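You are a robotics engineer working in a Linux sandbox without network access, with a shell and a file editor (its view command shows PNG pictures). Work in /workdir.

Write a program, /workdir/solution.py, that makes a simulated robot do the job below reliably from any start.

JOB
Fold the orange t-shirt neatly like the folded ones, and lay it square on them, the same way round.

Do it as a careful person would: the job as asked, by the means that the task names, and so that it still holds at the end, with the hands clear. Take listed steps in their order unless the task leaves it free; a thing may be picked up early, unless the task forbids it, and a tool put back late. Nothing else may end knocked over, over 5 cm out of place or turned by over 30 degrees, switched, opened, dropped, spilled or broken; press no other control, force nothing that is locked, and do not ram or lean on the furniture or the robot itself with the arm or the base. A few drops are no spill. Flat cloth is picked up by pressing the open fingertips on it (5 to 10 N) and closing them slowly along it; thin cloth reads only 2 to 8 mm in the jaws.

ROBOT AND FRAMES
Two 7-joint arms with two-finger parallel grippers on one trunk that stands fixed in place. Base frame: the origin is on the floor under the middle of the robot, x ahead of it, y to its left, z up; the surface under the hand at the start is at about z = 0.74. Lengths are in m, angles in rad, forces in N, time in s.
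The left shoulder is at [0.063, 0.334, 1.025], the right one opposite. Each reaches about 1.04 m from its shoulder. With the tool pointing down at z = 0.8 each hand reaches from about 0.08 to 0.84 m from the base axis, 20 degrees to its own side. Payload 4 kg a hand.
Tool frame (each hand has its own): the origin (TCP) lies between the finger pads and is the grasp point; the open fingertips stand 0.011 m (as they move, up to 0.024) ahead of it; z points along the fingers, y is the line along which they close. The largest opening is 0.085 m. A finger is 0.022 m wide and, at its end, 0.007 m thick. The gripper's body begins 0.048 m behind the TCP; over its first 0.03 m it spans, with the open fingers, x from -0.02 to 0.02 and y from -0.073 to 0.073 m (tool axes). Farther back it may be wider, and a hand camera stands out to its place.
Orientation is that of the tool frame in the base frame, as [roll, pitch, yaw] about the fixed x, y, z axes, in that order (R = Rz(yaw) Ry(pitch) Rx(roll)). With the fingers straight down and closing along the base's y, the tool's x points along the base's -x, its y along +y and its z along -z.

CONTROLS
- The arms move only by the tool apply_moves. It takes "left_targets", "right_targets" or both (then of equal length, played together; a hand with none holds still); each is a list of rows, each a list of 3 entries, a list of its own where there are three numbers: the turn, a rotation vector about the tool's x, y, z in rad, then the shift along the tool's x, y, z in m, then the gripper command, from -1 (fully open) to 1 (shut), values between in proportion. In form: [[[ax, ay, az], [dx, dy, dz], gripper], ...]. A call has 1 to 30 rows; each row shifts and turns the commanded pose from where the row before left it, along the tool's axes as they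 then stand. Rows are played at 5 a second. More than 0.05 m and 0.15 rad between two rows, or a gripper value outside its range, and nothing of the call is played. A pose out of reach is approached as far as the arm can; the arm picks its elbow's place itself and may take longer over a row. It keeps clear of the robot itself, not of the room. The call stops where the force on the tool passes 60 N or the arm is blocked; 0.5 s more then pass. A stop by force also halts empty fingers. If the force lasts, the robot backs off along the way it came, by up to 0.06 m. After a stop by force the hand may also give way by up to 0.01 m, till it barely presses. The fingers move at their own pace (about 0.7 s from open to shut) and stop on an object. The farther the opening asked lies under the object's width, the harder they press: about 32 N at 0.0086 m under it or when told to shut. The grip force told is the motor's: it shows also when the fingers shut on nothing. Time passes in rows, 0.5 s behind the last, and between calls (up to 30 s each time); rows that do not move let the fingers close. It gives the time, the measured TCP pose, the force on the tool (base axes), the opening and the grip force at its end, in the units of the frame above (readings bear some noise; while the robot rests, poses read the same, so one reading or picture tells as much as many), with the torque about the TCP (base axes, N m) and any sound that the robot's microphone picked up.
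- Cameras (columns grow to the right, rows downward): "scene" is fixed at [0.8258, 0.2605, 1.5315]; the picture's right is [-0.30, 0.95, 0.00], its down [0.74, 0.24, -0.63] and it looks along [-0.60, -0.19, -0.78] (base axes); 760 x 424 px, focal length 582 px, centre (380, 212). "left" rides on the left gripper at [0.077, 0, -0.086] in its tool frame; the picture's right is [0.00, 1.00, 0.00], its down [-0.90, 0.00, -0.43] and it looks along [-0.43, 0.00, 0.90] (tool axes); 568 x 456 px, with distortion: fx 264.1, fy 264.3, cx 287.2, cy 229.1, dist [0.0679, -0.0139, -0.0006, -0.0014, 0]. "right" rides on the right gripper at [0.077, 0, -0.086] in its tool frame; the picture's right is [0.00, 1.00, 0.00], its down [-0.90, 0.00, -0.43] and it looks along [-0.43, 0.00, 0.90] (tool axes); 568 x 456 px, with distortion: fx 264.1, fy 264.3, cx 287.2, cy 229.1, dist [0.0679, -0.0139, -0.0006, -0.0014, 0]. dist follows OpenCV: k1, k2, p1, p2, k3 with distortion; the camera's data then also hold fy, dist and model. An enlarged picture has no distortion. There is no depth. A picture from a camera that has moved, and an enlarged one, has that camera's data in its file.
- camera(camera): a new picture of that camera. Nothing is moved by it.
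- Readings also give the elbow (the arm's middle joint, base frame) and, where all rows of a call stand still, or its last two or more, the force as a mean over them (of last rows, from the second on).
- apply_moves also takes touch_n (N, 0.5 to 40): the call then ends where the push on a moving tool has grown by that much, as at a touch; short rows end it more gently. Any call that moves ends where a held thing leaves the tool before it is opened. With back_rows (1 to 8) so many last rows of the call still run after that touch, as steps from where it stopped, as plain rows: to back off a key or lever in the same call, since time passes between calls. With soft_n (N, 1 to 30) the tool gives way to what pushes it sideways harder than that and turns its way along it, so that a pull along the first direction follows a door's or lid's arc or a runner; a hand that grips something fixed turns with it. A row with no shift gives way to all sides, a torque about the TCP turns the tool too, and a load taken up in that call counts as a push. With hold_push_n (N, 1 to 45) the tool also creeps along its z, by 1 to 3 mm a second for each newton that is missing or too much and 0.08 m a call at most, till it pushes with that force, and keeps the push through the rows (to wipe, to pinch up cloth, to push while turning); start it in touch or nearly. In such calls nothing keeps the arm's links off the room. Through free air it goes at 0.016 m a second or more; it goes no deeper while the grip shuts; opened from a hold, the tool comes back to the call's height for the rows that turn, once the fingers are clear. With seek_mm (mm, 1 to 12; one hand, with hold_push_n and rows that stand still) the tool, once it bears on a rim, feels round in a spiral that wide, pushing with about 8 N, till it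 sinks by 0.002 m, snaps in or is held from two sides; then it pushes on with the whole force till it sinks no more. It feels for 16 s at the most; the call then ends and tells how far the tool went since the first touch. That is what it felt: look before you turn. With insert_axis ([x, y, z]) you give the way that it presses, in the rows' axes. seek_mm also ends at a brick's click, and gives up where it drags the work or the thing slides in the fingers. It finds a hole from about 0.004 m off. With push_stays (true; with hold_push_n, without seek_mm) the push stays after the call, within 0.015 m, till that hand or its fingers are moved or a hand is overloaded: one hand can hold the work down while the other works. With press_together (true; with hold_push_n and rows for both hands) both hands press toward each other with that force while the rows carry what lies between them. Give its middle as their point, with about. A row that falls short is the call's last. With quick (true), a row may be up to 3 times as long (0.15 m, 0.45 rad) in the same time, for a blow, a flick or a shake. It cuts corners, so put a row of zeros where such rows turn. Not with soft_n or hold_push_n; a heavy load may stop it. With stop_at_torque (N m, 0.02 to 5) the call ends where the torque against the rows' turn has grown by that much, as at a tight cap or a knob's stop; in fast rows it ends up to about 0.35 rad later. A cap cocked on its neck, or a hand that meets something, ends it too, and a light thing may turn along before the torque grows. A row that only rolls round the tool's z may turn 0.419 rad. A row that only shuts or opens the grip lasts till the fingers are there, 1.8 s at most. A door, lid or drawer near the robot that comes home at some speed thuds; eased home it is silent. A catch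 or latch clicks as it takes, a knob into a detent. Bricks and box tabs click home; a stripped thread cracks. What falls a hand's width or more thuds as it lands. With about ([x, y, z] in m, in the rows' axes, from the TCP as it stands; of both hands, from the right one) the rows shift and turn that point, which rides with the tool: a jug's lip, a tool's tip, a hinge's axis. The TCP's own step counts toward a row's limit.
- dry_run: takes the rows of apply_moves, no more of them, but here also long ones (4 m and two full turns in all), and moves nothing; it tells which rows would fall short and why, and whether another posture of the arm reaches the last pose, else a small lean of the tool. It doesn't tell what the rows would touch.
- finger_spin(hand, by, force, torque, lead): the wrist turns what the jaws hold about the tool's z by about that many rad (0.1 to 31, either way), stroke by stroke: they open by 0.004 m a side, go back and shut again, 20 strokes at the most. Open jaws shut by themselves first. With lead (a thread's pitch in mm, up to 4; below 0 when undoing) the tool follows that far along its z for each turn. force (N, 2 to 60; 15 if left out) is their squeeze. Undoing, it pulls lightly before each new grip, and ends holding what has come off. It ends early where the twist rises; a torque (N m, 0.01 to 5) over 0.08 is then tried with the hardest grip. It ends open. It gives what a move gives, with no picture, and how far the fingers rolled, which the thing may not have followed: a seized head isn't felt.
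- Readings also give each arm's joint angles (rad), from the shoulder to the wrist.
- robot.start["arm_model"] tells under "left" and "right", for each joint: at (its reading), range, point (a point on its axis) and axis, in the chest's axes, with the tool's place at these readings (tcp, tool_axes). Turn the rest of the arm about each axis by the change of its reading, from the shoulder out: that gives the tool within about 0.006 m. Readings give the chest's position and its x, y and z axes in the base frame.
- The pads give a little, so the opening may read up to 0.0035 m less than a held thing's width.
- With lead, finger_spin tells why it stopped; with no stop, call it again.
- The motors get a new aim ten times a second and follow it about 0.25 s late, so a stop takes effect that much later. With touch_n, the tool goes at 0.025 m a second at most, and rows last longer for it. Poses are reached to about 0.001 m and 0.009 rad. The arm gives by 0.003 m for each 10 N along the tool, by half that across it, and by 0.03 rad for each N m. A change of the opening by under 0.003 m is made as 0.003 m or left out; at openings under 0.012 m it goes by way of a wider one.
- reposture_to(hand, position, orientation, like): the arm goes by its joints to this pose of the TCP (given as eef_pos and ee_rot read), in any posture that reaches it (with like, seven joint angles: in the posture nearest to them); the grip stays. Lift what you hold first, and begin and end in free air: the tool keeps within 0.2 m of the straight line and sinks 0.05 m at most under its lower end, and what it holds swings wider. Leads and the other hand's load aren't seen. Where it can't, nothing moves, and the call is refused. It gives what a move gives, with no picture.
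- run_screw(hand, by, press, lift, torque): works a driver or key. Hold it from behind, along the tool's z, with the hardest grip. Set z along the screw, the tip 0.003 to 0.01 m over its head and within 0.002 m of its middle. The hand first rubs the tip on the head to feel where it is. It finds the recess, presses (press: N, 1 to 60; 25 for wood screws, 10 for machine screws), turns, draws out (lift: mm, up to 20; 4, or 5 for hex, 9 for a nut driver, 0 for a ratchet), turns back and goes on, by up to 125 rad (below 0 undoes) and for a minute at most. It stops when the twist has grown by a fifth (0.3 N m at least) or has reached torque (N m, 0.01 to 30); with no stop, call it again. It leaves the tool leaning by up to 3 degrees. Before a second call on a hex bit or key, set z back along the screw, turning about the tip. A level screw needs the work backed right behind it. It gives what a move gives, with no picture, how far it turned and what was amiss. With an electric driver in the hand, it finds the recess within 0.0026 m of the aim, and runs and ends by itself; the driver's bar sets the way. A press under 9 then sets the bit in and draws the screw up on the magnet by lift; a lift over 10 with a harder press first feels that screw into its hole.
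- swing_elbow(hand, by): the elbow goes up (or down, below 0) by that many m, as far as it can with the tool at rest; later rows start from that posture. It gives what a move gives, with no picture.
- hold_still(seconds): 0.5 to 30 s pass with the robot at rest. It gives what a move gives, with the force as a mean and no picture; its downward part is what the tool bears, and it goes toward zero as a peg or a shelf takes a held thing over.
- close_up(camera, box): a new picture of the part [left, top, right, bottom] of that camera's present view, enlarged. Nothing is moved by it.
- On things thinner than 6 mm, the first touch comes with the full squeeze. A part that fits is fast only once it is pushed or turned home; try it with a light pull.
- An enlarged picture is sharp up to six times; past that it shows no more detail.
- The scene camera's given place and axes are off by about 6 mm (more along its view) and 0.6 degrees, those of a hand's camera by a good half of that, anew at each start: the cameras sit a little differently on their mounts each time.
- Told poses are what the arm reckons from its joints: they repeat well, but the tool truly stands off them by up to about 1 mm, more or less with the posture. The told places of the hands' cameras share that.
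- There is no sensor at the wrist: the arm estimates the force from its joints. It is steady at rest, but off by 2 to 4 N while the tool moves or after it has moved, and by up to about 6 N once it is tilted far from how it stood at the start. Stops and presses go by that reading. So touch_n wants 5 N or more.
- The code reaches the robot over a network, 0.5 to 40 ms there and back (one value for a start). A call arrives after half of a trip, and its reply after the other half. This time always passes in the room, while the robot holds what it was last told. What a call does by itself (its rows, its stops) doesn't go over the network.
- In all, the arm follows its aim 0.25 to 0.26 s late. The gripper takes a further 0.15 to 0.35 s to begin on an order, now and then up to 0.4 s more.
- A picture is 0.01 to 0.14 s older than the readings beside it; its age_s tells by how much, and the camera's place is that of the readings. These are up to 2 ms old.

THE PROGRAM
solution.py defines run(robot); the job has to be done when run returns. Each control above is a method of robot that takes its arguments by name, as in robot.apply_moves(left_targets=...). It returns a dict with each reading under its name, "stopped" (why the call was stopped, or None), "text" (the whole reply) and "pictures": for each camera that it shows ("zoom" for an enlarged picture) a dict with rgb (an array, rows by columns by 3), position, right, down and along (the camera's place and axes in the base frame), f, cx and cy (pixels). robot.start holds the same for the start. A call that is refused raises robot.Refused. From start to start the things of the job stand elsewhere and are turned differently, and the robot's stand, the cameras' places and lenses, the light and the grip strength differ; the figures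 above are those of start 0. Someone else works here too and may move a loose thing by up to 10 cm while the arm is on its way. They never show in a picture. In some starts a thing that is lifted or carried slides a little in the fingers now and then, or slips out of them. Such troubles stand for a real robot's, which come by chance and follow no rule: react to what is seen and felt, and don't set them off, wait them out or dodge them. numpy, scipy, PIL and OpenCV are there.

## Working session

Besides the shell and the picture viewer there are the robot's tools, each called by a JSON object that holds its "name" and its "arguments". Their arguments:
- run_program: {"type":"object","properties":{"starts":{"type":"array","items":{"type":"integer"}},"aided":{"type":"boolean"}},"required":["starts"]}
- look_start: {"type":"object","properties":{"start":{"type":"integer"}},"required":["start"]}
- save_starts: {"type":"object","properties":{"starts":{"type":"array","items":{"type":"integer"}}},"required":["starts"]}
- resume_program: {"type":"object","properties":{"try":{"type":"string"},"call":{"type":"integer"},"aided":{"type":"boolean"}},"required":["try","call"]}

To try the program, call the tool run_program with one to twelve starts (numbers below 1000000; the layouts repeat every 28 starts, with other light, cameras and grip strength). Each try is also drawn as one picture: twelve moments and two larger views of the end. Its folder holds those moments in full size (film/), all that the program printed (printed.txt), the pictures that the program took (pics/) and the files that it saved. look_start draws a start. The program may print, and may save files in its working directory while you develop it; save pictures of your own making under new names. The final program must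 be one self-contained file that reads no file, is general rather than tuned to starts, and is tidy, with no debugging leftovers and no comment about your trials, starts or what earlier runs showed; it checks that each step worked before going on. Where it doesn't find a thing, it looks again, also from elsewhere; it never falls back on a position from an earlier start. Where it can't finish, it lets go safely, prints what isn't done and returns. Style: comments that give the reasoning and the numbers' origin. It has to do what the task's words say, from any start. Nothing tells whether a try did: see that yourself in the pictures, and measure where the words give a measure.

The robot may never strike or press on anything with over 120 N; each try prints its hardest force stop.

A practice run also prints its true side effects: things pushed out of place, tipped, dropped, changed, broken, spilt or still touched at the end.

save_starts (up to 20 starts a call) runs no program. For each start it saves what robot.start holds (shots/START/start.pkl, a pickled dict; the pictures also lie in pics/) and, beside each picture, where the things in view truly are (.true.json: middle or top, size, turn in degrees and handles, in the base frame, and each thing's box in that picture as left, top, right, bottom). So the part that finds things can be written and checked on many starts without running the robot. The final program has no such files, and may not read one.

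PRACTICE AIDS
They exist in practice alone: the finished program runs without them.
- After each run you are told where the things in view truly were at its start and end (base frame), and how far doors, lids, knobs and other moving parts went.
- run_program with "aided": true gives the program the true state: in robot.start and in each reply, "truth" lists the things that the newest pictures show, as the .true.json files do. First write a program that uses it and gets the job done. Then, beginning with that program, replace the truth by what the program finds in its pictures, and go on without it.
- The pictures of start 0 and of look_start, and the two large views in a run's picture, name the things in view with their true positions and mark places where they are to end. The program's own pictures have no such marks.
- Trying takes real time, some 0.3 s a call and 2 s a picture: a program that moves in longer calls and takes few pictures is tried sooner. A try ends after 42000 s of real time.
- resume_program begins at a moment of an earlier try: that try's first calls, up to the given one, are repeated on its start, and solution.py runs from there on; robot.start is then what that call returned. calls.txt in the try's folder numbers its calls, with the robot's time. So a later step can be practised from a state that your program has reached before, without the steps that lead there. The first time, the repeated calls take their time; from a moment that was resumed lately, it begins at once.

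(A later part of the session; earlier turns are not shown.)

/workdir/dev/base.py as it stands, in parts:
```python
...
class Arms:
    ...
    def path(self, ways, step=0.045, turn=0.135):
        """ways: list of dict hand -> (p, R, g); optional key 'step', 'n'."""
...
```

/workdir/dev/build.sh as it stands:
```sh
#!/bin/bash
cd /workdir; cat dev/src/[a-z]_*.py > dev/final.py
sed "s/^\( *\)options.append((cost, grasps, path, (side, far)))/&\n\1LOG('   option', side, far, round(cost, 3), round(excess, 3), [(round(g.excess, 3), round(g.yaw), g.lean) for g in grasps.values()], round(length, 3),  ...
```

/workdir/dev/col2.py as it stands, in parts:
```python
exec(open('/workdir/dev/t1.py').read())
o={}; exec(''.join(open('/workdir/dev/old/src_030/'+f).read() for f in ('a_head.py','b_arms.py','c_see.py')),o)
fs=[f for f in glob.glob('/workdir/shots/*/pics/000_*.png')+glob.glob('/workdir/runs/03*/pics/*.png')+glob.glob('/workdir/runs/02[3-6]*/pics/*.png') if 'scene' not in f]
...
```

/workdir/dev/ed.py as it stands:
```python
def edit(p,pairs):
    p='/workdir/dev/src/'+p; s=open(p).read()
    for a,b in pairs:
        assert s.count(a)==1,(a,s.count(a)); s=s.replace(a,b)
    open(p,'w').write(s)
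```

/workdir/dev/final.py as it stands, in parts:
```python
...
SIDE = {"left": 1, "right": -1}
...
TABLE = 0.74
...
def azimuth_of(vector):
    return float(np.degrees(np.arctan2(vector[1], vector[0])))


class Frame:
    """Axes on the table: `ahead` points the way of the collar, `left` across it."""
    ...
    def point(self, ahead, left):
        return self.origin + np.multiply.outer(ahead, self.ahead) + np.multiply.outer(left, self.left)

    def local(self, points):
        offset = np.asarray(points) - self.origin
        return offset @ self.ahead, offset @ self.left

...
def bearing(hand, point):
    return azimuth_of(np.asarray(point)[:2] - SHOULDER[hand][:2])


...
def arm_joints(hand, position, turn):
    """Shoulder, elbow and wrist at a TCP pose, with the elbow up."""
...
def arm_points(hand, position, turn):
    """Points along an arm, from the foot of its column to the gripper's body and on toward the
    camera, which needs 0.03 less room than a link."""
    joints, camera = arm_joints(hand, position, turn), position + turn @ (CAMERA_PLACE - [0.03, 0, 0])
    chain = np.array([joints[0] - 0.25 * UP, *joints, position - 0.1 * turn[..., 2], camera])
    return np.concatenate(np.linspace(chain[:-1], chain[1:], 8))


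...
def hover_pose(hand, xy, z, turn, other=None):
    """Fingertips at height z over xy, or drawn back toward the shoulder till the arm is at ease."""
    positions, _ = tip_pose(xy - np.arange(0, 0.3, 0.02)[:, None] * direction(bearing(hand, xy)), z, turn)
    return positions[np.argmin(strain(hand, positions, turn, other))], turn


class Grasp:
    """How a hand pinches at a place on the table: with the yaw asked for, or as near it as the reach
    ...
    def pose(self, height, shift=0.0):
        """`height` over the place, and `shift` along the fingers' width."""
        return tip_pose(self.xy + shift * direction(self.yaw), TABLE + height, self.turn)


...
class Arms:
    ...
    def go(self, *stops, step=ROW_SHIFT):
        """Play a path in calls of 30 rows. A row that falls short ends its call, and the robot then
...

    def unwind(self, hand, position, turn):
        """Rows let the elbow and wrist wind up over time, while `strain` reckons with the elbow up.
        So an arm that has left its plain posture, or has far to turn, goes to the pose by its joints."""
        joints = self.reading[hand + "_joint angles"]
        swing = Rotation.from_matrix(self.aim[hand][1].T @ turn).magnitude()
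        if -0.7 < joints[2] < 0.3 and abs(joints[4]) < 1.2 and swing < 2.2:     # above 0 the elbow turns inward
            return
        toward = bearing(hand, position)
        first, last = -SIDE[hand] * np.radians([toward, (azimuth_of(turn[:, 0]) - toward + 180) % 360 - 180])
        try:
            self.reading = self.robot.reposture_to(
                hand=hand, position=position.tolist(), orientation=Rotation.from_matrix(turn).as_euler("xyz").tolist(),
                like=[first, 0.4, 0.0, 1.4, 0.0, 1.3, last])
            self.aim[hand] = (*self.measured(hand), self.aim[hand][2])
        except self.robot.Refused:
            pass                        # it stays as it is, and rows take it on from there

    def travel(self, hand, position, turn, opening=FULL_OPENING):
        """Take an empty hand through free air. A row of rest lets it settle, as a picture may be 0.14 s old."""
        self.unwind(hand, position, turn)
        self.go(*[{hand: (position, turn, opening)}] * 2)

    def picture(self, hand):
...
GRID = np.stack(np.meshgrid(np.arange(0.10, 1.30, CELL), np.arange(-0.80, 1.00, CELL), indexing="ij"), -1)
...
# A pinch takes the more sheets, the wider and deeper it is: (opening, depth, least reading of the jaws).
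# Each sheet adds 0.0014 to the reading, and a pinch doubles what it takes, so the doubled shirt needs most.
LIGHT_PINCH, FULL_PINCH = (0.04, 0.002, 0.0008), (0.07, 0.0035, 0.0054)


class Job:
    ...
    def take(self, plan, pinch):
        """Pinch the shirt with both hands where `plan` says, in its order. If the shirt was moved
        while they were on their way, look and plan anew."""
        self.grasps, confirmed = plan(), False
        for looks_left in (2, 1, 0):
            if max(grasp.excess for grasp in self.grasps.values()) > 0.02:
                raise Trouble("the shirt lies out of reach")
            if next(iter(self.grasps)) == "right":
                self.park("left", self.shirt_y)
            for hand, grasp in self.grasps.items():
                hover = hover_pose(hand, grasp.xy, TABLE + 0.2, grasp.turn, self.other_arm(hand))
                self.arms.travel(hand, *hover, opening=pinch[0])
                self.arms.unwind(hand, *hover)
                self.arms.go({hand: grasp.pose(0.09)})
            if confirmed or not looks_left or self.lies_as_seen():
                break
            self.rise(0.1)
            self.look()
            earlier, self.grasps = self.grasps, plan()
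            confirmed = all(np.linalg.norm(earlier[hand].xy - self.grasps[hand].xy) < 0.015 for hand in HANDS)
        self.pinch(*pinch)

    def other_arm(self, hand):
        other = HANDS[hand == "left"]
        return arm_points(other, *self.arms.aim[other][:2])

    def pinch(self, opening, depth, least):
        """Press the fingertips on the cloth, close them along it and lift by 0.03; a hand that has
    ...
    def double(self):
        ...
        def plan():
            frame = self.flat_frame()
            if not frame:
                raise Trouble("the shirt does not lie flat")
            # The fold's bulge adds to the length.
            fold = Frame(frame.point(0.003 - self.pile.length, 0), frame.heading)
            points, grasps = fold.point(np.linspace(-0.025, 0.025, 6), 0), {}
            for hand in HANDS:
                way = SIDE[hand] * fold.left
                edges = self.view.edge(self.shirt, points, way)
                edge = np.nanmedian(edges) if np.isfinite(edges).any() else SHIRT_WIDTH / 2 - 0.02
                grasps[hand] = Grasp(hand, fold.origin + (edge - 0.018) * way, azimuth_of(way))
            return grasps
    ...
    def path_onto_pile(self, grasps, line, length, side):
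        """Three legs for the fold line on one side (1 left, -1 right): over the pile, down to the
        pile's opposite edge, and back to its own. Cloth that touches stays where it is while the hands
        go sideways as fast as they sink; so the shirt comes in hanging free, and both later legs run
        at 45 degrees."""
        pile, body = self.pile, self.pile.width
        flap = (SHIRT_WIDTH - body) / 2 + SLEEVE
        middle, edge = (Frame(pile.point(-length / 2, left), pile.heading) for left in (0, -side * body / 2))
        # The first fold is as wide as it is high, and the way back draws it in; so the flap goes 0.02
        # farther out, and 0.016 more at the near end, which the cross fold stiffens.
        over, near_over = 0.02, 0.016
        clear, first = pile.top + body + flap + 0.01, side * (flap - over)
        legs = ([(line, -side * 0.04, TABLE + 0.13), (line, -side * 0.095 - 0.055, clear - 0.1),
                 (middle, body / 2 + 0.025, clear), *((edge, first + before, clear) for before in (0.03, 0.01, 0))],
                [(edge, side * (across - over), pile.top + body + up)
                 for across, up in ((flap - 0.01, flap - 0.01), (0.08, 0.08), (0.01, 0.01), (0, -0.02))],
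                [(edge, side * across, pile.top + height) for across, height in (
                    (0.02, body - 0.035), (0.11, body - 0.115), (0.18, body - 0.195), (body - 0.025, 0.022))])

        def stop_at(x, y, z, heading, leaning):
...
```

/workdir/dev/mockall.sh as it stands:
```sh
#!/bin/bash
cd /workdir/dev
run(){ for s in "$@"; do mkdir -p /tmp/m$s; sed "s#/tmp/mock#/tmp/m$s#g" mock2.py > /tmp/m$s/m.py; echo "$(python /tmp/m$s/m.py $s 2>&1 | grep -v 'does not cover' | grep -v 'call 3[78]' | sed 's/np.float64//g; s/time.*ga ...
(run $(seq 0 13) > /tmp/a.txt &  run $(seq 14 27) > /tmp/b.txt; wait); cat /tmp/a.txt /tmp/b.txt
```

```bash
cd /workdir; grep -n -A40 '>> fold_onto_pile' runs/039_start4047/log.txt | grep -v '  T ' | cut -c1-330 | head -70; head -20 runs/039_start4051/log.txt | cut -c1-300
```

```text
261:>> fold_onto_pile
262->> take
263-   option 1 right 0.214 0.019 [(np.float64(0.094), 54, np.float64(60.0)), (np.float64(0.0), 0, np.float64(0.0))] 0.365 0.5 0.335
264-   option 1 left 0.092 0.006 [(np.float64(0.0), 0, np.float64(0.0)), (np.float64(0.0), 48, np.float64(60.0))] 0.365 0.5 0.335
265-   option -1 right 0.072 0.002 [(np.float64(0.0), 12, np.float64(39.0)), (np.float64(0.0), 18, np.float64(21.0))] 0.365 0.5 0.326
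266-   option -1 left 0.044 0.004 [(np.float64(0.0), 0, np.float64(0.0)), (np.float64(0.0), 0, np.float64(3.0))] 0.365 0.5 0.326
267-#126 [ 2693s] t=221.8 apply7 l [0.67, 0.272, 0.963] w=0.0699 F=[-1.0, 1.2, -1.2] r [0.516, -0.33, 1.203] w=0.0847 F=[1.3, -2.5, 0.4] 
268-       J [0.14, 0.79, 0.11, 0.92, -0.08, 1.42, -0.05] [0.2, 0.25, 0.3, 1.09, -0.09, 1.66, 0.07]
269-#127 [ 2696s] t=222.9 apply3 l [0.671, 0.273, 0.855] w=0.0699 F=[0.6, 0.6, 1.9] r [0.516, -0.33, 1.203] w=0.0847 F=[-0.6, -1.7, 0.4] 
270-       J [0.14, 0.88, 0.1, 1.11, -0.09, 1.16, -0.04] [0.2, 0.25, 0.3, 1.09, -0.09, 1.66, 0.07]
271-#128 [ 2708s] t=226.9 repos0 l [0.67, 0.273, 0.855] w=0.0699 F=[0.3, 0.0, 2.4] r [0.354, 0.168, 0.965] w=0.0847 F=[-0.5, -1.8, -0.1] 
272-       J [0.14, 0.88, 0.1, 1.11, -0.09, 1.15, -0.04] [1.08, 0.68, 0.03, 1.14, 0.03, 1.3, -1.05]
273-#129 [ 2710s] t=227.8 apply2 l [0.67, 0.273, 0.855] w=0.0699 F=[0.3, 0.0, 2.4] r [0.354, 0.166, 0.964] w=0.0699 F=[-1.5, -1.4, -0.3] 
274-       J [0.14, 0.88, 0.1, 1.11, -0.09, 1.15, -0.04] [1.07, 0.67, 0.03, 1.16, 0.03, 1.28, -1.05]
275-#130 [ 2714s] t=228.7 apply4 l [0.67, 0.273, 0.855] w=0.0699 F=[0.4, 0.2, 1.4] r [0.373, 0.2, 0.929] w=0.0699 F=[-2.7, -1.7, -2.5] ['right hand out of reach, approached as far as the arm can: row 2 (row 2: the arm would meet the other arm; short by 0.029 m and 0.0 rad)']
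276-       J [0.14, 0.88, 0.1, 1.11, -0.09, 1.15, -0.04] [1.07, 0.8, 0.03, 1.02, 0.02, 1.29, -1.05]
277-#131 [ 2718s] t=229.4 apply3 l [0.67, 0.273, 0.855] w=0.0699 F=[0.4, 0.2, 1.3] r [0.374, 0.2, 0.929] w=0.0699 F=[-2.0, -1.8, -2.2] ['right hand out of reach, approached as far as the arm can: row 1 (row 1: the arm would meet the other arm; short by 0.035 m and 0.0 rad)']
278-       J [0.14, 0.88, 0.1, 1.11, -0.09, 1.15, -0.04] [1.07, 0.8, 0.03, 1.02, 0.02, 1.29, -1.05]
279-#132 [ 2720s] t=230.1 apply3 l [0.67, 0.273, 0.855] w=0.0699 F=[0.3, 0.3, 1.4] r [0.374, 0.2, 0.929] w=0.0699 F=[-2.0, -1.8, -2.1] ['right hand out of reach, approached as far as the arm can: row 1 (row 1: the arm would meet the other arm; short by 0.037 m and 0.0 rad)']
280-       J [0.14, 0.88, 0.1, 1.11, -0.09, 1.15, -0.04] [1.07, 0.8, 0.03, 1.02, 0.02, 1.29, -1.05]
281-#133 [ 2722s] t=230.8 apply3 l [0.67, 0.273, 0.855] w=0.0699 F=[0.4, 0.3, 1.4] r [0.374, 0.2, 0.929] w=0.0699 F=[-2.0, -1.8, -2.0] ['right hand out of reach, approached as far as the arm can: row 1 (row 1: the arm would meet the other arm; short by 0.037 m and 0.0 rad)']
282-       J [0.14, 0.88, 0.1, 1.11, -0.09, 1.15, -0.04] [1.07, 0.8, 0.03, 1.02, 0.02, 1.29, -1.05]
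283-#134 [ 2724s] t=231.5 apply3 l [0.67, 0.273, 0.855] w=0.0699 F=[0.4, 0.3, 1.4] r [0.374, 0.2, 0.929] w=0.0699 F=[-1.9, -1.8, -2.1] ['right hand out of reach, approached as far as the arm can: row 1 (row 1: the arm would meet the other arm; short by 0.037 m and 0.0 rad)']
284-       J [0.14, 0.88, 0.1, 1.11, -0.09, 1.15, -0.04] [1.07, 0.8, 0.03, 1.02, 0.02, 1.29, -1.05]
285-#135 [ 2727s] t=232.2 apply3 l [0.67, 0.273, 0.855] w=0.0699 F=[0.4, 0.2, 1.4] r [0.374, 0.2, 0.929] w=0.0699 F=[-2.1, -1.8, -2.1] ['right hand out of reach, approached as far as the arm can: row 1 (row 1: the arm would meet the other arm; short by 0.037 m and 0.0 rad)']
286-       J [0.14, 0.88, 0.1, 1.11, -0.09, 1.15, -0.04] [1.07, 0.8, 0.03, 1.02, 0.02, 1.29, -1.05]
287->> put_down
288-#136 [ 2732s] t=233.9 apply6 l [0.675, 0.243, 0.89] w=0.0353 F=[0.5, 0.9, -0.3] r [0.378, 0.17, 0.964] w=0.035 F=[-0.7, -0.6, -0.7] 
289-       J [0.17, 0.87, 0.07, 1.02, -0.06, 1.26, -0.11] [1.04, 0.72, 0.03, 1.08, 0.03, 1.32, -1.02]
290-#137 [ 2738s] t=236.4 apply6 l [0.675, 0.244, 0.97] w=0.0353 F=[0.4, 0.7, -0.8] r [0.382, -0.049, 1.044] w=0.035 F=[0.4, -1.1, -0.2] 
291-       J [0.17, 0.82, 0.07, 0.86, -0.05, 1.47, -0.12] [0.78, 0.26, 0.05, 1.56, 0.02, 1.28, -0.74]
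292->> follow_pile
293-#138 [ 2746s] t=238.9 apply10 l [0.517, 0.508, 1.202] w=0.0851 F=[1.7, -0.2, -0.9] r [0.382, -0.049, 1.044] w=0.035 F=[-1.8, -0.1, -0.6] 
294-       J [-0.35, 0.35, 0.12, 0.94, -0.12, 1.72, 0.43] [0.78, 0.26, 0.05, 1.56, 0.02, 1.28, -0.74]
295-#139 [ 2753s] t=241.5 apply6 l [0.517, 0.508, 1.202] w=0.0851 F=[2.2, 0.1, -0.1] r [0.507, 0.043, 1.184] w=0.0851 F=[-2.4, -1.8, -1.5] 
296-       J [-0.35, 0.35, 0.12, 0.94, -0.11, 1.71, 0.43] [0.8, 0.6, 0.08, 0.6, 0.1, 1.78, -0.7]
297-#140 camera right
298-#141 [ 2760s] t=243.0 apply5 l [0.517, 0.508, 1.202] w=0.0851 F=[2.2, -1.2, -0.5] r [0.509, -0.117, 1.185] w=0.0851 F=[0.1, -0.1, -1.2] 
299-       J [-0.35, 0.35, 0.12, 0.94, -0.11, 1.71, 0.43] [0.57, 0.3, 0.09, 1.08, 0.08, 1.56, -0.48]
300-#142 camera right
301-   pile None [0.602 0.058] 8.4 [0.355 0.282 0.775] table 0.3220000000000002 1.140000000000001
--
314:>> fold_onto_pile
315->> take
316-   option 1 right 0.212 0.018 [(np.float64(0.093), 54, np.float64(60.0)), (np.float64(0.0), 0, np.float64(0.0))] 0.364 0.4 0.334
317-   option 1 left 0.092 0.006 [(np.float64(0.0), 0, np.float64(0.0)), (np.float64(0.0), 48, np.float64(60.0))] 0.364 0.4 0.334
318-   option -1 right 0.072 0.002 [(np.float64(0.0), 12, np.float64(39.0)), (np.float64(0.0), 18, np.float64(21.0))] 0.364 0.4 0.324
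319-   option -1 left 0.144 0.004 [(np.float64(0.0), 0, np.float64(0.0)), (np.float64(0.0), 0, np.float64(3.0))] 0.364 0.4 0.324
320-#150 [ 2796s] t=255.4 apply10 l [0.475, 0.727, 1.175] w=0.0851 F=[1.2, -0.1, 0.6] r [0.518, -0.329, 1.202] w=0.0851 F=[-1.6, -1.0, -0.3] 
321-       J [-0.83, 0.54, 0.09, 0.74, -0.24, 1.69, 0.84] [0.14, 0.25, 0.21, 1.08, -0.06, 1.66, 0.05]
322-#151 [ 2807s] t=259.2 apply16 l [0.475, 0.726, 1.176] w=0.0851 F=[-0.1, -0.4, -0.4] r [0.651, 0.256, 0.966] w=0.0703 F=[-2.3, 0.3, 1.1] 
323-       J [-0.83, 0.54, 0.09, 0.74, -0.24, 1.69, 0.84] [0.99, 1.04, 0.2, 0.62, 0.3, 0.98, -0.82]
324-#152 [ 2810s] t=260.3 apply3 l [0.475, 0.726, 1.176] w=0.0851 F=[-0.2, -1.3, -0.8] r [0.666, 0.27, 0.859] w=0.0703 F=[-1.1, 0.3, 0.1] 
325-       J [-0.83, 0.54, 0.09, 0.74, -0.24, 1.69, 0.84] [1.0, 1.19, 0.23, 0.65, 0.32, 0.81, -0.91]
326-#153 [ 2822s] t=263.6 apply13 l [0.333, 0.284, 0.968] w=0.0703 F=[0.5, 1.1, -0.6] r [0.665, 0.269, 0.856] w=0.0703 F=[-0.8, -1.7, -0.6] 
327-       J [-0.49, -0.22, -0.74, 2.33, 0.08, 0.67, -0.63] [0.99, 1.2, 0.23, 0.65, 0.32, 0.81, -0.91]
328-#154 [ 2825s] t=264.6 repos0 l [0.337, 0.284, 0.967] w=0.0703 F=[0.6, -0.1, 1.2] r [0.665, 0.269, 0.856] w=0.0703 F=[-0.9, -1.8, -1.2] 
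329-       J [-0.56, -0.21, -0.79, 2.33, 0.06, 0.66, -0.6] [0.99, 1.2, 0.23, 0.65, 0.32, 0.81, -0.91]
330-#155 [ 2834s] t=267.0 apply4 l [0.416, 0.27, 0.856] w=0.0703 F=[0.8, -0.8, 0.3] r [0.665, 0.269, 0.856] w=0.0703 F=[-0.7, -1.2, 0.7] 
331-       J [-0.1, 0.37, -0.58, 2.36, 1.23, 0.48, -1.86] [0.99, 1.2, 0.23, 0.65, 0.32, 0.81, -0.91]
332->> lies_as_seen
333-#156 camera right
334-#157 camera left
335-   seen True
336-#158 [ 3101s] t=273.3 apply16 l [0.414, 0.27, 0.797] w=0.0068 F=[2.3, -0.5, -1.7] r [0.664, 0.268, 0.793] w=0.0068 F=[-1.9, 0.6, 0.3] 
337-       J [-0.04, 0.58, -0.54, 2.42, 1.75, 0.53, -2.4] [1.0, 1.27, 0.26, 0.69, 0.32, 0.71, -0.96]
339-   chosen -1 right
340-   grasps {'right': ([0.671, 0.271], 12, 39, np.float64(0.0)), 'left': ([0.414, 0.269], 18, 21, np.float64(0.0))}
341->> carry
342-#159 [ 3531s] t=279.1 apply23 l [0.449, 0.055, 1.247] w=0.0068 F=[5.4, 2.2, -0.4] r [0.702, 0.065, 1.262] w=0.0068 F=[-6.7, 0.4, -0.3] 
#1 [   19s] t=6.5 repos0 l [0.403, 0.605, 1.039] w=0.0852 F=[-0.3, -1.1, 0.3] r [0.518, -0.45, 1.203] w=0.0852 F=[0.7, 1.8, -0.2] 
       J [-0.49, 0.32, 0.27, 1.5, -0.09, 1.33, -2.38] [-0.2, 0.29, 0.14, 1.02, -0.09, 1.68, 0.31]
       T {'centre': [0.466, 0.391, 0.764], 'corners': [[0.635, 0.473, 0.743], [0.39, 0.564, 0.742], [0.241, 0.347, 0.756], [0.579, 0.191, 0.743]], 'top_z': 0.823, 'own_corners': [[0.308, 0.475, 0.742], [0.252, 0.38, 0.755], [0.531, 0.205, 0.741], [0.391, 0.474, 0.775]], 'lies_open': 0.27, 'neck': [0
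#2 [   22s] t=7.5 apply2 l [0.403, 0.605, 1.039] w=0.0852 F=[-0.3, -1.0, 0.3] r [0.518, -0.45, 1.203] w=0.0852 F=[0.8, 1.9, -0.2] 
       J [-0.49, 0.32, 0.27, 1.5, -0.09, 1.33, -2.38] [-0.2, 0.29, 0.14, 1.02, -0.09, 1.68, 0.31]
#3 [   33s] t=11.2 apply17 l [0.428, 0.441, 1.128] w=0.0852 F=[-1.3, -0.6, 0.5] r [0.517, -0.45, 1.202] w=0.0852 F=[1.4, 1.0, -0.6] ['left hand out of reach, approached as far as the arm can: row 9 (row 9: joint 6, 7 at its end (1 is at the shoulder); short by 0.006 m and 0.035 rad)']
       J [0.51, 0.78, 1.97, 1.42, -0.81, 2.05, -3.06] [-0.2, 0.29, 0.14, 1.02, -0.09, 1.68, 0.31]
#4 [   37s] t=12.7 apply9 l [0.427, 0.44, 1.128] w=0.0852 F=[-0.6, -0.4, 2.0] r [0.517, -0.45, 1.202] w=0.0852 F=[1.4, 1.1, -0.6] ['left hand out of reach, approached as far as the arm can: row 1 (row 1: joint 6, 7 at its end (1 is at the shoulder); short by 0.016 m and 0.087 rad)']
       J [0.52, 0.78, 1.97, 1.42, -0.81, 2.05, -3.06] [-0.2, 0.29, 0.14, 1.02, -0.09, 1.68, 0.31]
#5 [   39s] t=13.4 apply9 l [0.427, 0.439, 1.128] w=0.0852 F=[0.7, 1.0, 0.3] r [0.517, -0.45, 1.202] w=0.0852 F=[0.9, 1.3, -0.5] ['left hand out of reach, approached as far as the arm can: row 1 (row 1: joint 6, 7 at its end (1 is at the shoulder); short by 0.016 m and 0.087 rad)']
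       J [0.52, 0.78, 1.98, 1.43, -0.81, 2.05, -3.06] [-0.2, 0.29, 0.14, 1.02, -0.09, 1.68, 0.31]
#6 [   41s] t=14.2 apply9 l [0.426, 0.439, 1.128] w=0.0852 F=[0.1, 0.7, 0.8] r [0.517, -0.45, 1.202] w=0.0852 F=[1.0, 1.3, -0.4] ['left hand out of reach, approached as far as the arm can: row 1 (row 1: joint 6, 7 at its end (1 is at the shoulder); short by 0.016 m and 0.087 rad)']
       J [0.53, 0.78, 1.98, 1.43, -0.81, 2.05, -3.06] [-0.2, 0.29, 0.14, 1.02, -0.09, 1.68, 0.31]
#7 [   43s] t=14.9 apply9 l [0.426, 0.439, 1.128] w=0.0852 F=[-1.0, -0.2, 0.1] r [0.517, -0.45, 1.202] w=0.0852 F=[1.0, 1.3, -0.4] ['left hand out of reach, approached as far as the arm can: row 1 (row 1: joint 6, 7 at its end (1 is at the shoulder); short by 0.016 m and 0.087 rad)']
       J [0.53, 0.78, 1.99, 1.43, -0.81, 2.05, -3.07] [-0.2, 0.29, 0.14, 1.02, -0.09, 1.68, 0.31]
#8 [   46s] t=15.7 apply9 l [0.426, 0.438, 1.128] w=0.0852 F=[-1.0, 0.6, 2.1] r [0.517, -0.45, 1.202] w=0.0852 F=[0.8, 1.1, -0.5] ['left hand out of reach, approached as far as the arm can: row 1 (row 1: joint 6, 7 at its end (1 is at the shoulder); short by 0.016 m and 0.087 rad)']
       J [0.53, 0.79, 2.01, 1.44, -0.82, 2.05, -3.06] [-0.2, 0.29, 0.14, 1.02, -0.09, 1.68, 0.31]
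#9 [   47s] t=16.4 apply1 l [0.426, 0.438, 1.128] w=0.0852 F=[-0.8, 0.9, 2.3] r [0.517, -0.45, 1.202] w=0.0852 F=[0.9, 1.0, -0.5] 
       J [0.53, 0.78, 2.01, 1.44, -0.82, 2.05, -3.06] [-0.2, 0.29, 0.14, 1.02, -0.09, 1.68, 0.31]
#10 [   49s] t=17.1 apply1 l [0.426, 0.438, 1.128] w=0.0852 F=[-0.9, 0.8, 2.1] r [0.517, -0.45, 1.202] w=0.0852 F=[0.9, 1.1, -0.4] 
```

```bash
cd /workdir; cat > /tmp/t.py <<'E'
import sys; sys.path.insert(0,'dev')
exec(open('dev/final.py').read())
far=Grasp('left',(0.671,0.273),0); 
def d(p,t,h): return cdist(arm_points('left',*far.pose(h)), arm_points('right',p,t)).min()
print(arm_joints('left',*far.pose(0.09)))
near=Grasp('right',(0.415,0.27),0,other=arm_points('left',*far.pose(0.06))); print(near.yaw,near.lean)
print('stuck',d(np.array([0.374,0.2,0.929]),near.turn,0.09))
for h in (0,0.03,0.06,0.09,0.12): print(h, d(*near.pose(h),h), d(*near.pose(h),0.09))
near=Grasp('right',(0.415,0.27),0,other=arm_points('left',*far.pose(0.03))); print(near.yaw,near.lean)
for h in (0,0.03,0.06,0.09,0.12): print(h, d(*near.pose(h),h), d(*near.pose(h),0.09))
E
python /tmp/t.py; cat dev/mock2.py | head -80
```

```text
(array([0.063, 0.334, 1.025]), array([0.38582953, 0.30161085, 1.29327791]), array([0.671, 0.273, 1.165]))
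0.0 3.0
stuck 0.10884594832396896
0 0.14100288265054534 0.17206398215797947
0.03 0.13383046813473173 0.15292505731826234
0.06 0.1269321247745332 0.13685819730845097
0.09 0.11397544955284684 0.11397544955284684
0.12 0.09863527170910469 0.08859807017552719
24.0 30.0
0 0.15404979745845884 0.1696409516090885
0.03 0.14402143285810368 0.15302479612426909
0.06 0.1343865442945506 0.13935314637137944
0.09 0.12392864971276858 0.12392864971276858
0.12 0.1171426385327073 0.11444352771413964
"""Kinematics and drawn pictures: catches exceptions, unreachable rows and arms too near each other."""
import sys, os, pickle, json, glob, importlib.util, time
sys.path.insert(0, '/workdir/dev')
import numpy as np, cv2
from scipy.spatial.transform import Rotation as Rot
from base import Kin, HANDS, LAY
from mock import Mock
HALF = [(0, .0685), (-.025, .10), (-.034, .143), (-.075, .235), (-.2, .29), (-.28, .27), (-.28, .237), (-.687, .22)]
def shirt(lo=-1, hi=1):
    p = [(-.02, 0), (-.015, .04)] + HALF
    p = np.array(p + [(a, -b) for a, b in p[::-1]]); p[:, 1] = p[:, 1].clip(lo, hi); return p
def place(p, o, a):
    c, s = np.cos(np.radians(a)), np.sin(np.radians(a)); return np.asarray(p) @ np.array([[c, s], [-s, c]]) + o
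class M(Mock):
    def __init__(self, s):
        super().__init__(s); L = LAY[int(s) % 28]; self.k = 0; self.held = False; self.gap = (9,)
        self.xe = min((0.22, 0.27, 0.32, 0.37), key=lambda x: abs(L['c'][0] - 0.255 - x)); self.xe = min(self.xe, L['c'][0] - 0.24)
        q = shirt(-.138, .138); q[:, 0] = q[:, 0].clip(-.356, 1) + .178; self.pile = place(q, L['p'], L['yaw'] + 90)
        self.cloth = place([(.17, .07), (.15, 0), (.17, -.07), (.14, -.19), (.07, -.2), (.06, -.11), (-.23, -.04), (-.15, .1), (-.07, .1), (-.07, .18), (.12, .15)], L['c'], 0)
        rng = np.random.default_rng(0); self.tex = cv2.GaussianBlur(rng.normal(1, .5, (700, 1000)).astype(np.float32), (0, 0), 2)
    def apply_moves(self, left_targets=None, right_targets=None, **kw):
        n = len(left_targets or right_targets)
        for i in range(n):
            if i == 0: P = {h: self.K[h].fk(self.q[h])[:2] for h in HANDS}; worst = {}
            for h, rows in zip(HANDS, (left_targets, right_targets)):
                if not rows: continue
                a, d, g = rows[i]; p, R = P[h]
                assert np.linalg.norm(d) <= (0.15 if kw.get('quick') else 0.05) and np.linalg.norm(a) <= 0.15 and -1 <= g <= 1 and n <= 30
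                P[h] = p + R @ d, R @ Rot.from_rotvec(a).as_matrix()
                self.q[h], e = self.K[h].ik(*P[h], self.q[h], margin=0.0, iters=25)
                if e > max(0.003, worst.get(h, (0,))[0]): worst[h] = (round(e, 3), i, np.round(P[h][0], 3), np.round(self.q[h], 2))
                self.w[h] = max(0.006, (1 - g) / 2 * 0.085)
            pts = []
            for h in HANDS:
                p, R, _, pt = self.K[h].fk(self.q[h]); c = np.array([pt[1], pt[3], pt[5], p - 0.15 * R[:, 2]]); pts.append(np.linspace(c[:-1], c[1:], 10).reshape(-1, 3))
            self.gap = min(self.gap, (round(np.linalg.norm(pts[0][:, None] - pts[1], axis=2).min(), 3), self.n + 1))
            shut = self.w["left"] < 0.007
            if self.held and not shut: self.release(P)
            self.held = shut
        for h in worst: print('  SHORT call', self.n + 1, 'phase', self.k, h, *worst[h])
        self.t += 0.2 * n + 0.5
        return self.reply()
    def release(self, P):
        self.k += 1; l, r = (P[h][0] + 0.02 * P[h][1][:, 2] for h in HANDS); m = (l + r)[:2] / 2
        if self.k == 1: self.cloth = place([(0, .225), (0, -.225), (.5, -.28), (.5, .28)], (self.xe + .1, m[1]), 2)
        if self.k == 2: self.o = m + (0.667, 0); self.cloth = place(shirt(), self.o, 0)
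        if self.k == 3: q = shirt(); q[:, 0] = q[:, 0].clip(-.356, 1); self.cloth = place(q, m + (0.34, 0), 0)
        if self.k == 4: self.cloth = self.pile
        print('   release', self.k, np.round(l, 3), np.round(r, 3), 't', round(self.t)) if os.environ.get('V') else 0
    def camera(self, camera):
        r = self.reply(); base = self.start['pictures'][camera]
        if camera == 'scene': r['pictures'] = {camera: base}; return r
        p, R = self.K[camera].fk(self.q[camera])[:2]
        pic = dict(dist=np.zeros(5), f=264.0, cx=284.0, cy=228.0, position=p + R @ [.077, 0, -.086], right=R[:, 1], down=R @ [-.9026, 0, -.4305], along=R @ [-.4305, 0, .9026])
        u, v = np.meshgrid(np.arange(568) + .5, np.arange(456) + .5)
        ray = ((u - 284) / 264)[..., None] * pic['right'] + ((v - 228) / 264)[..., None] * pic['down'] + pic['along']
        def look(z, img):
            h = pic['position'] + ray * ((z - pic['position'][2]) / np.minimum(ray[..., 2:], -1e-3))
            return cv2.remap(img, ((h[..., 1] + 1) / .002).astype(np.float32), (h[..., 0] / .002).astype(np.float32), cv2.INTER_LINEAR)
        def poly(q): m = np.zeros((700, 1000), np.float32); cv2.fillPoly(m, [np.round(np.c_[(q[:, 1] + 1), q[:, 0]] / .002).astype(np.int32)], 1); return m
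        tab = poly(np.array([(self.xe, -1), (self.xe + .815, -1), (self.xe + .815, 1), (self.xe, 1)]))
        im = 60 + look(.74, tab * self.tex)[..., None] * np.array([105, 90, 70.]); o = np.array([220, 115, 55.])
        a = look(.742, poly(self.cloth) * tab)[..., None]; im = im * (1 - a) + a * o
        a = look(.772, poly(self.pile))[..., None]; im = im * (1 - a) + a * o * look(.772, self.tex)[..., None]
        pic['rgb'] = im.clip(0, 255).astype(np.uint8); r['pictures'] = {camera: pic}; return r
if __name__ == '__main__':
    os.makedirs('/tmp/mock', exist_ok=True); os.chdir('/tmp/mock')
    spec = importlib.util.spec_from_file_location('sol', '/workdir/solution.py'); m = importlib.util.module_from_spec(spec); spec.loader.exec_module(m)
    for s in sys.argv[1:]:
        open('log.txt', 'w'); r = M(s); t = time.time(); m.run(r); print('start', s, 'time', round(r.t), 'calls', r.n, 'releases', r.k, 'gap', r.gap, 'cpu', round(time.time() - t))
```

```bash
cd /workdir; cat > /tmp/e.py <<'E'
import sys; sys.path.insert(0,'dev')
from ed import edit
edit('b_arms.py',[
('''    def unwind(self, hand, position, turn):
        """Rows let the elbow and wrist wind up over time, while `strain` reckons with the elbow up.
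        So an arm that has left its plain posture, or has far to turn, goes to the pose by its joints."""
        joints = self.reading[hand + "_joint angles"]
        swing = Rotation.from_matrix(self.aim[hand][1].T @ turn).magnitude()
        if -0.7 < joints[2] < 0.3 and abs(joints[4]) < 1.2 and swing < 2.2:     # above 0 the elbow turns inward
            return
        toward = bearing(hand, position)
        first, last = -SIDE[hand] * np.radians([toward, (azimuth_of(turn[:, 0]) - toward + 180) % 360 - 180])
        try:
''','''    def unwind(self, hand, position, turn, stuck=False):
        """Rows let the elbow and wrist wind up over time, while `strain` reckons with the elbow up.
        So an arm that has left its plain posture, or has far to turn, goes to the pose by its joints."""
        joints, toward = self.reading[hand + "_joint angles"], bearing(hand, position)
        first, last = -SIDE[hand] * np.radians([toward, (azimuth_of(turn[:, 0]) - toward + 180) % 360 - 180])
        swing = max(Rotation.from_matrix(self.aim[hand][1].T @ turn).magnitude(), abs(last - joints[6]))
        plain = -0.7 < joints[2] < 0.3 and abs(joints[4]) < 1.2     # above 0 the third joint turns the elbow inward
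        if plain and swing < 2.2 and not stuck:
            return
        try:
'''),
('''        self.unwind(hand, position, turn)
        self.go(*[{hand: (position, turn, opening)}] * 2)
''','''        for stuck in (False, True):
            self.unwind(hand, position, turn, stuck)
            try:
                return self.go(*[{hand: (position, turn, opening)}] * 2)
            except Trouble:
                if stuck or self.reading["stopped"]:
                    raise
'''),
])
edit('d_job.py',[
('''# Each sheet adds 0.0014 to the reading, and a pinch doubles what it takes, so the doubled shirt needs most.
LIGHT_PINCH, FULL_PINCH = (0.04, 0.002, 0.0008), (0.07, 0.0035, 0.0054)
''','''# Two sheets read 0.0035 and three 0.005; of the doubled shirt's four, the third belongs to its lower half.
LIGHT_PINCH, FULL_PINCH = (0.04, 0.002, 0.0008), (0.07, 0.0035, 0.0043)
'''),
('''                hover = hover_pose(hand, grasp.xy, TABLE + 0.2, grasp.turn, self.other_arm(hand))
                self.arms.travel(hand, *hover, opening=pinch[0])
                self.arms.unwind(hand, *hover)
                self.arms.go({hand: grasp.pose(0.09)})
''','''                # By stages, since a hand may have to pass under the other arm's elbow.
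                hover, *descent = (hover_pose(hand, grasp.xy, TABLE + height, grasp.turn, self.other_arm(hand))
                                   for height in (0.2, 0.14, 0.08))
                self.arms.travel(hand, *hover, opening=pinch[0])
                self.arms.unwind(hand, *hover)
                self.arms.go(*({hand: pose} for pose in (*descent, grasp.pose(0.08))))
'''),
('''            # The fold's bulge adds to the length.
            fold = Frame(frame.point(0.003 - self.pile.length, 0), frame.heading)
''','''            # From the collar's farther tip, as the other one may lie turned under.
            ahead, left = frame.local(GRID[self.shirt])
            fold = Frame(frame.point(ahead[abs(left) < 0.1].max() - self.pile.length, 0), frame.heading)
'''),
('''        # farther out, and 0.016 more at the near end, which the cross fold stiffens.
        over, near_over = 0.02, 0.016
''','''        # farther out, and 0.028 more at the near end, which the cross fold stiffens.
        over, near_over = 0.02, 0.028
'''),
])
E
python /tmp/e.py && bash dev/build.sh && awk 'length>120' dev/final.py; cd dev && ./mockall.sh | cut -c1-330
```

```text
start 0  ((0.11), 123) cpu 12   1 right 0.014 0.006 6 27 0 6| 1 left 0.005 0.005 0 0 0 0| -1 right 0.047 0.007 0 0 0 0| -1 left 0.042 0.002 0 0 0 0| 1 left| END 
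  SHORT call 57 phase 1 left 0.004 5 [0.862 0.405 0.849] [-0.09  1.38  0.3   0.03 -0.3   1.47 -1.47] start 1  ((0.133), 125) cpu 11   1 right 0.008 0.005 0 18 0 0| 1 left 0.0 0.0 0 0 0 0| -1 right 0.046 0.006 0 0 0 0| -1 left 0.041 0.001 0 0 0 0| 1 left| END 
start 2  ((0.119), 124) cpu 12   1 right 0.02 0.007 6 33 0 12| 1 left 0.008 0.008 0 0 0 0| -1 right 0.045 0.005 0 0 0 0| -1 left 0.04 0.0 0 6 0 0| 1 left| END 
start 3  ((0.107), 123) cpu 11   1 right 0.013 0.006 6 24 0 3| 1 left 0.001 0.001 0 0 0 0| -1 right 0.047 0.007 0 0 0 0| -1 left 0.042 0.002 0 0 0 0| 1 left| END 
  SHORT call 56 phase 1 left 0.003 5 [0.862 0.385 0.848] [-0.07  1.38  0.27  0.03 -0.27  1.47 -1.5 ] start 4  ((0.134), 129) cpu 12   1 right 0.01 0.008 0 15 0 0| 1 left 0.0 0.0 0 0 0 0| -1 right 0.046 0.006 0 0 0 0| -1 left 0.04 0.0 0 0 0 0| 1 left| END 
  SHORT call 55 phase 1 left 0.005 5 [0.909 0.375 0.847] [-0.05  1.4   0.28  0.03 -0.28  1.31 -1.51] start 5  ((0.132), 128) cpu 14   1 right 0.009 0.005 0 21 0 3| 1 left 0.0 0.0 0 0 0 0| -1 right 0.046 0.006 0 0 0 0| -1 left 0.04 0.0 0 0 0 0| 1 left| END 
start 6  ((0.117), 127) cpu 12   1 right 0.118 0.005 6 36 -132 42| 1 left 0.004 0.004 0 0 0 0| -1 right 0.045 0.005 0 0 0 0| -1 left 0.044 0.004 0 0 0 0| 1 left| END 
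start 7  ((0.121), 125) cpu 12   1 right 0.012 0.005 6 24 0 6| 1 left 0.003 0.003 0 0 0 0| -1 right 0.043 0.003 0 0 0 0| -1 left 0.041 0.0 0 12 0 0| 1 left| END 
start 8  ((0.119), 123) cpu 12   1 right 0.026 0.006 12 39 0 15| 1 left 0.002 0.002 0 0 0 0| -1 right 0.046 0.006 0 0 0 0| -1 left 0.041 0.001 0 0 0 0| 1 left| END 
start 9  ((0.113), 124) cpu 11   1 right 0.014 0.006 6 27 0 6| 1 left 0.0 0.0 0 0 0 0| -1 right 0.048 0.008 0 0 0 0| -1 left 0.043 0.003 0 0 0 0| 1 left| END 
start 10  ((0.129), 141) cpu 12   1 right 0.009 0.005 6 18 0 0| 1 left 0.053 0.053 0 0 0 0| -1 right 0.044 0.004 0 0 0 0| -1 left 0.084 0.041 0 15 0 0| 1 right| END 
start 11  ((0.132), 134) cpu 11   1 right 0.142 0.003 0.052 48 60 0 0| 1 left 0.068 0.004 0 0 36 60| -1 right 0.056 0.002 6 33 0 15| -1 left 0.052 0.004 0 0 12 21| -1 left| END 
  SHORT call 56 phase 1 right 0.003 5 [ 0.861 -0.182  0.849] [ 0.19  1.39  0.33  0.03 -0.33  1.43 -1.74] start 12  ((0.141), 131) cpu 11   1 right 0.007 0.007 0 6 0 0| 1 left 0.016 0.016 0 0 0 0| -1 right 0.048 0.008 0 0 0 0| -1 left 0.043 0.003 0 0 0 0| 1 right| END 
start 13  ((0.129), 124) cpu 12   1 right 0.015 0.004 6 30 0 9| 1 left 0.029 0.029 0 0 0 0| -1 right 0.043 0.003 0 0 0 0| -1 left 0.058 0.017 0 9 0 0| 1 right| END 
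  SHORT call 55 phase 1 left 0.003 5 [0.907 0.31  0.847] [ 0.03  1.4   0.22  0.03 -0.23  1.31 -1.59] start 14  ((0.136), 130) cpu 12   1 right 0.053 0.052 0 9 0 0| 1 left 0.057 0.057 0 0 0 0| -1 right 0.046 0.006 0 0 0 0| -1 left 0.068 0.027 0 9 0 0| -1 right| END 
start 15  ((0.103), 83) cpu 12   1 right 0.216 0.02 0.096 54 60 0 0| 1 left 0.1 0.003 0 0 54 57| -1 right 0.064 0.004 12 39 0 15| -1 left 0.064 0.002 0 0 24 30| -1 left| END 
  SHORT call 57 phase 1 left 0.004 5 [0.909 0.31  0.847] [ 0.02  1.41  0.23  0.03 -0.23  1.31 -1.59] start 16  ((0.133), 142) cpu 12   1 right 0.006 0.006 0 9 0 0| 1 left 0.042 0.042 0 0 0 0| -1 right 0.045 0.005 0 0 0 0| -1 left 0.061 0.019 0 12 0 0| 1 right| END 
  SHORT call 55 phase 1 left 0.004 5 [0.862 0.392 0.848] [-0.07  1.38  0.3   0.03 -0.3   1.47 -1.49]   SHORT call 55 phase 1 right 0.004 5 [ 0.861 -0.126  0.849] [ 0.25  1.39  0.3   0.03 -0.3   1.39 -1.81] start 17  ((0.134), 128) cpu 12   1 right 0.009 0.006 6 15 0 0| 1 left 0.004 0.004 0 0 0 0| -1 right 0.05 0.01 0 0 0 0| -1 l
  SHORT call 56 phase 1 left 0.004 5 [0.909 0.31  0.847] [ 0.03  1.41  0.23  0.03 -0.24  1.31 -1.59] start 18  ((0.138), 129) cpu 12   1 right 0.03 0.03 0 3 0 0| 1 left 0.086 0.086 0 0 0 0| -1 right 0.044 0.004 0 0 0 0| -1 left 0.106 0.063 0 15 0 0| 1 right| END 
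  SHORT call 57 phase 1 left 0.004 5 [0.858 0.675 0.848] [-0.4   1.41  0.31  0.03 -0.31  1.23 -1.16] start 19  ((0.15), 142) cpu 12   1 right 0.103 0.002 54 60 0 0| 1 left 0.121 0.002 0 0 66 48| -1 right 0.044 0.001 6 15 0 0| -1 left 0.045 0.005 0 0 0 0| -1 right| END 
start 20  ((0.136), 134) cpu 12   1 right 0.009 0.009 0 0 0 0| 1 left 0.058 0.058 0 0 0 0| -1 right 0.047 0.007 0 0 0 0| -1 left 0.078 0.037 0 12 0 0| 1 right| END 
start 21  ((0.144), 129) cpu 13   1 right 0.005 0.005 0 0 0 0| 1 left 0.053 0.053 0 0 0 0| -1 right 0.045 0.005 0 0 0 0| -1 left 0.075 0.035 0 3 0 0| 1 right| END 
start 22  ((0.134), 142) cpu 12   1 right 0.006 0.006 0 0 0 0| 1 left 0.032 0.032 0 0 0 0| -1 right 0.045 0.005 0 0 0 0| -1 left 0.046 0.006 0 3 0 0| 1 right| END 
  SHORT call 56 phase 1 left 0.004 5 [0.907 0.377 0.847] [-0.05  1.4   0.28  0.03 -0.28  1.31 -1.51] start 23  ((0.133), 129) cpu 11   1 right 0.011 0.007 0 21 0 3| 1 left 0.0 0.0 0 0 0 0| -1 right 0.046 0.006 0 0 0 0| -1 left 0.041 0.001 0 0 0 0| 1 left| END 
  SHORT call 57 phase 1 left 0.004 5 [0.862 0.405 0.849] [-0.09  1.38  0.31  0.03 -0.31  1.47 -1.47] start 24  ((0.131), 126) cpu 12   1 right 0.011 0.007 6 18 0 0| 1 left 0.0 0.0 0 0 0 0| -1 right 0.047 0.007 0 0 0 0| -1 left 0.041 0.001 0 0 0 0| 1 left| END 
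  SHORT call 57 phase 1 left 0.005 5 [0.955 0.431 0.846] [-0.11  1.44  0.28  0.03 -0.28  1.1  -1.45] start 25  ((0.118), 123) cpu 12   1 right 0.054 0.006 6 39 -36 18| 1 left 0.005 0.005 0 0 0 0| -1 right 0.044 0.004 0 0 0 0| -1 left 0.041 0.001 0 3 0 0| 1 left| END 
start 26  ((0.134), 129) cpu 11   1 right 0.034 0.032 0 12 0 0| 1 left 0.102 0.102 0 0 0 0| -1 right 0.045 0.005 0 0 0 0| -1 left 0.131 0.083 0 27 0 9| 1 right| END 
start 27  ((0.116), 124) cpu 12   1 right 0.128 0.016 6 36 -132 42| 1 left 0.005 0.005 0 0 0 0| -1 right 0.047 0.007 0 0 0 0| -1 left 0.04 0.0 0 0 0 0| 1 left| END 
```

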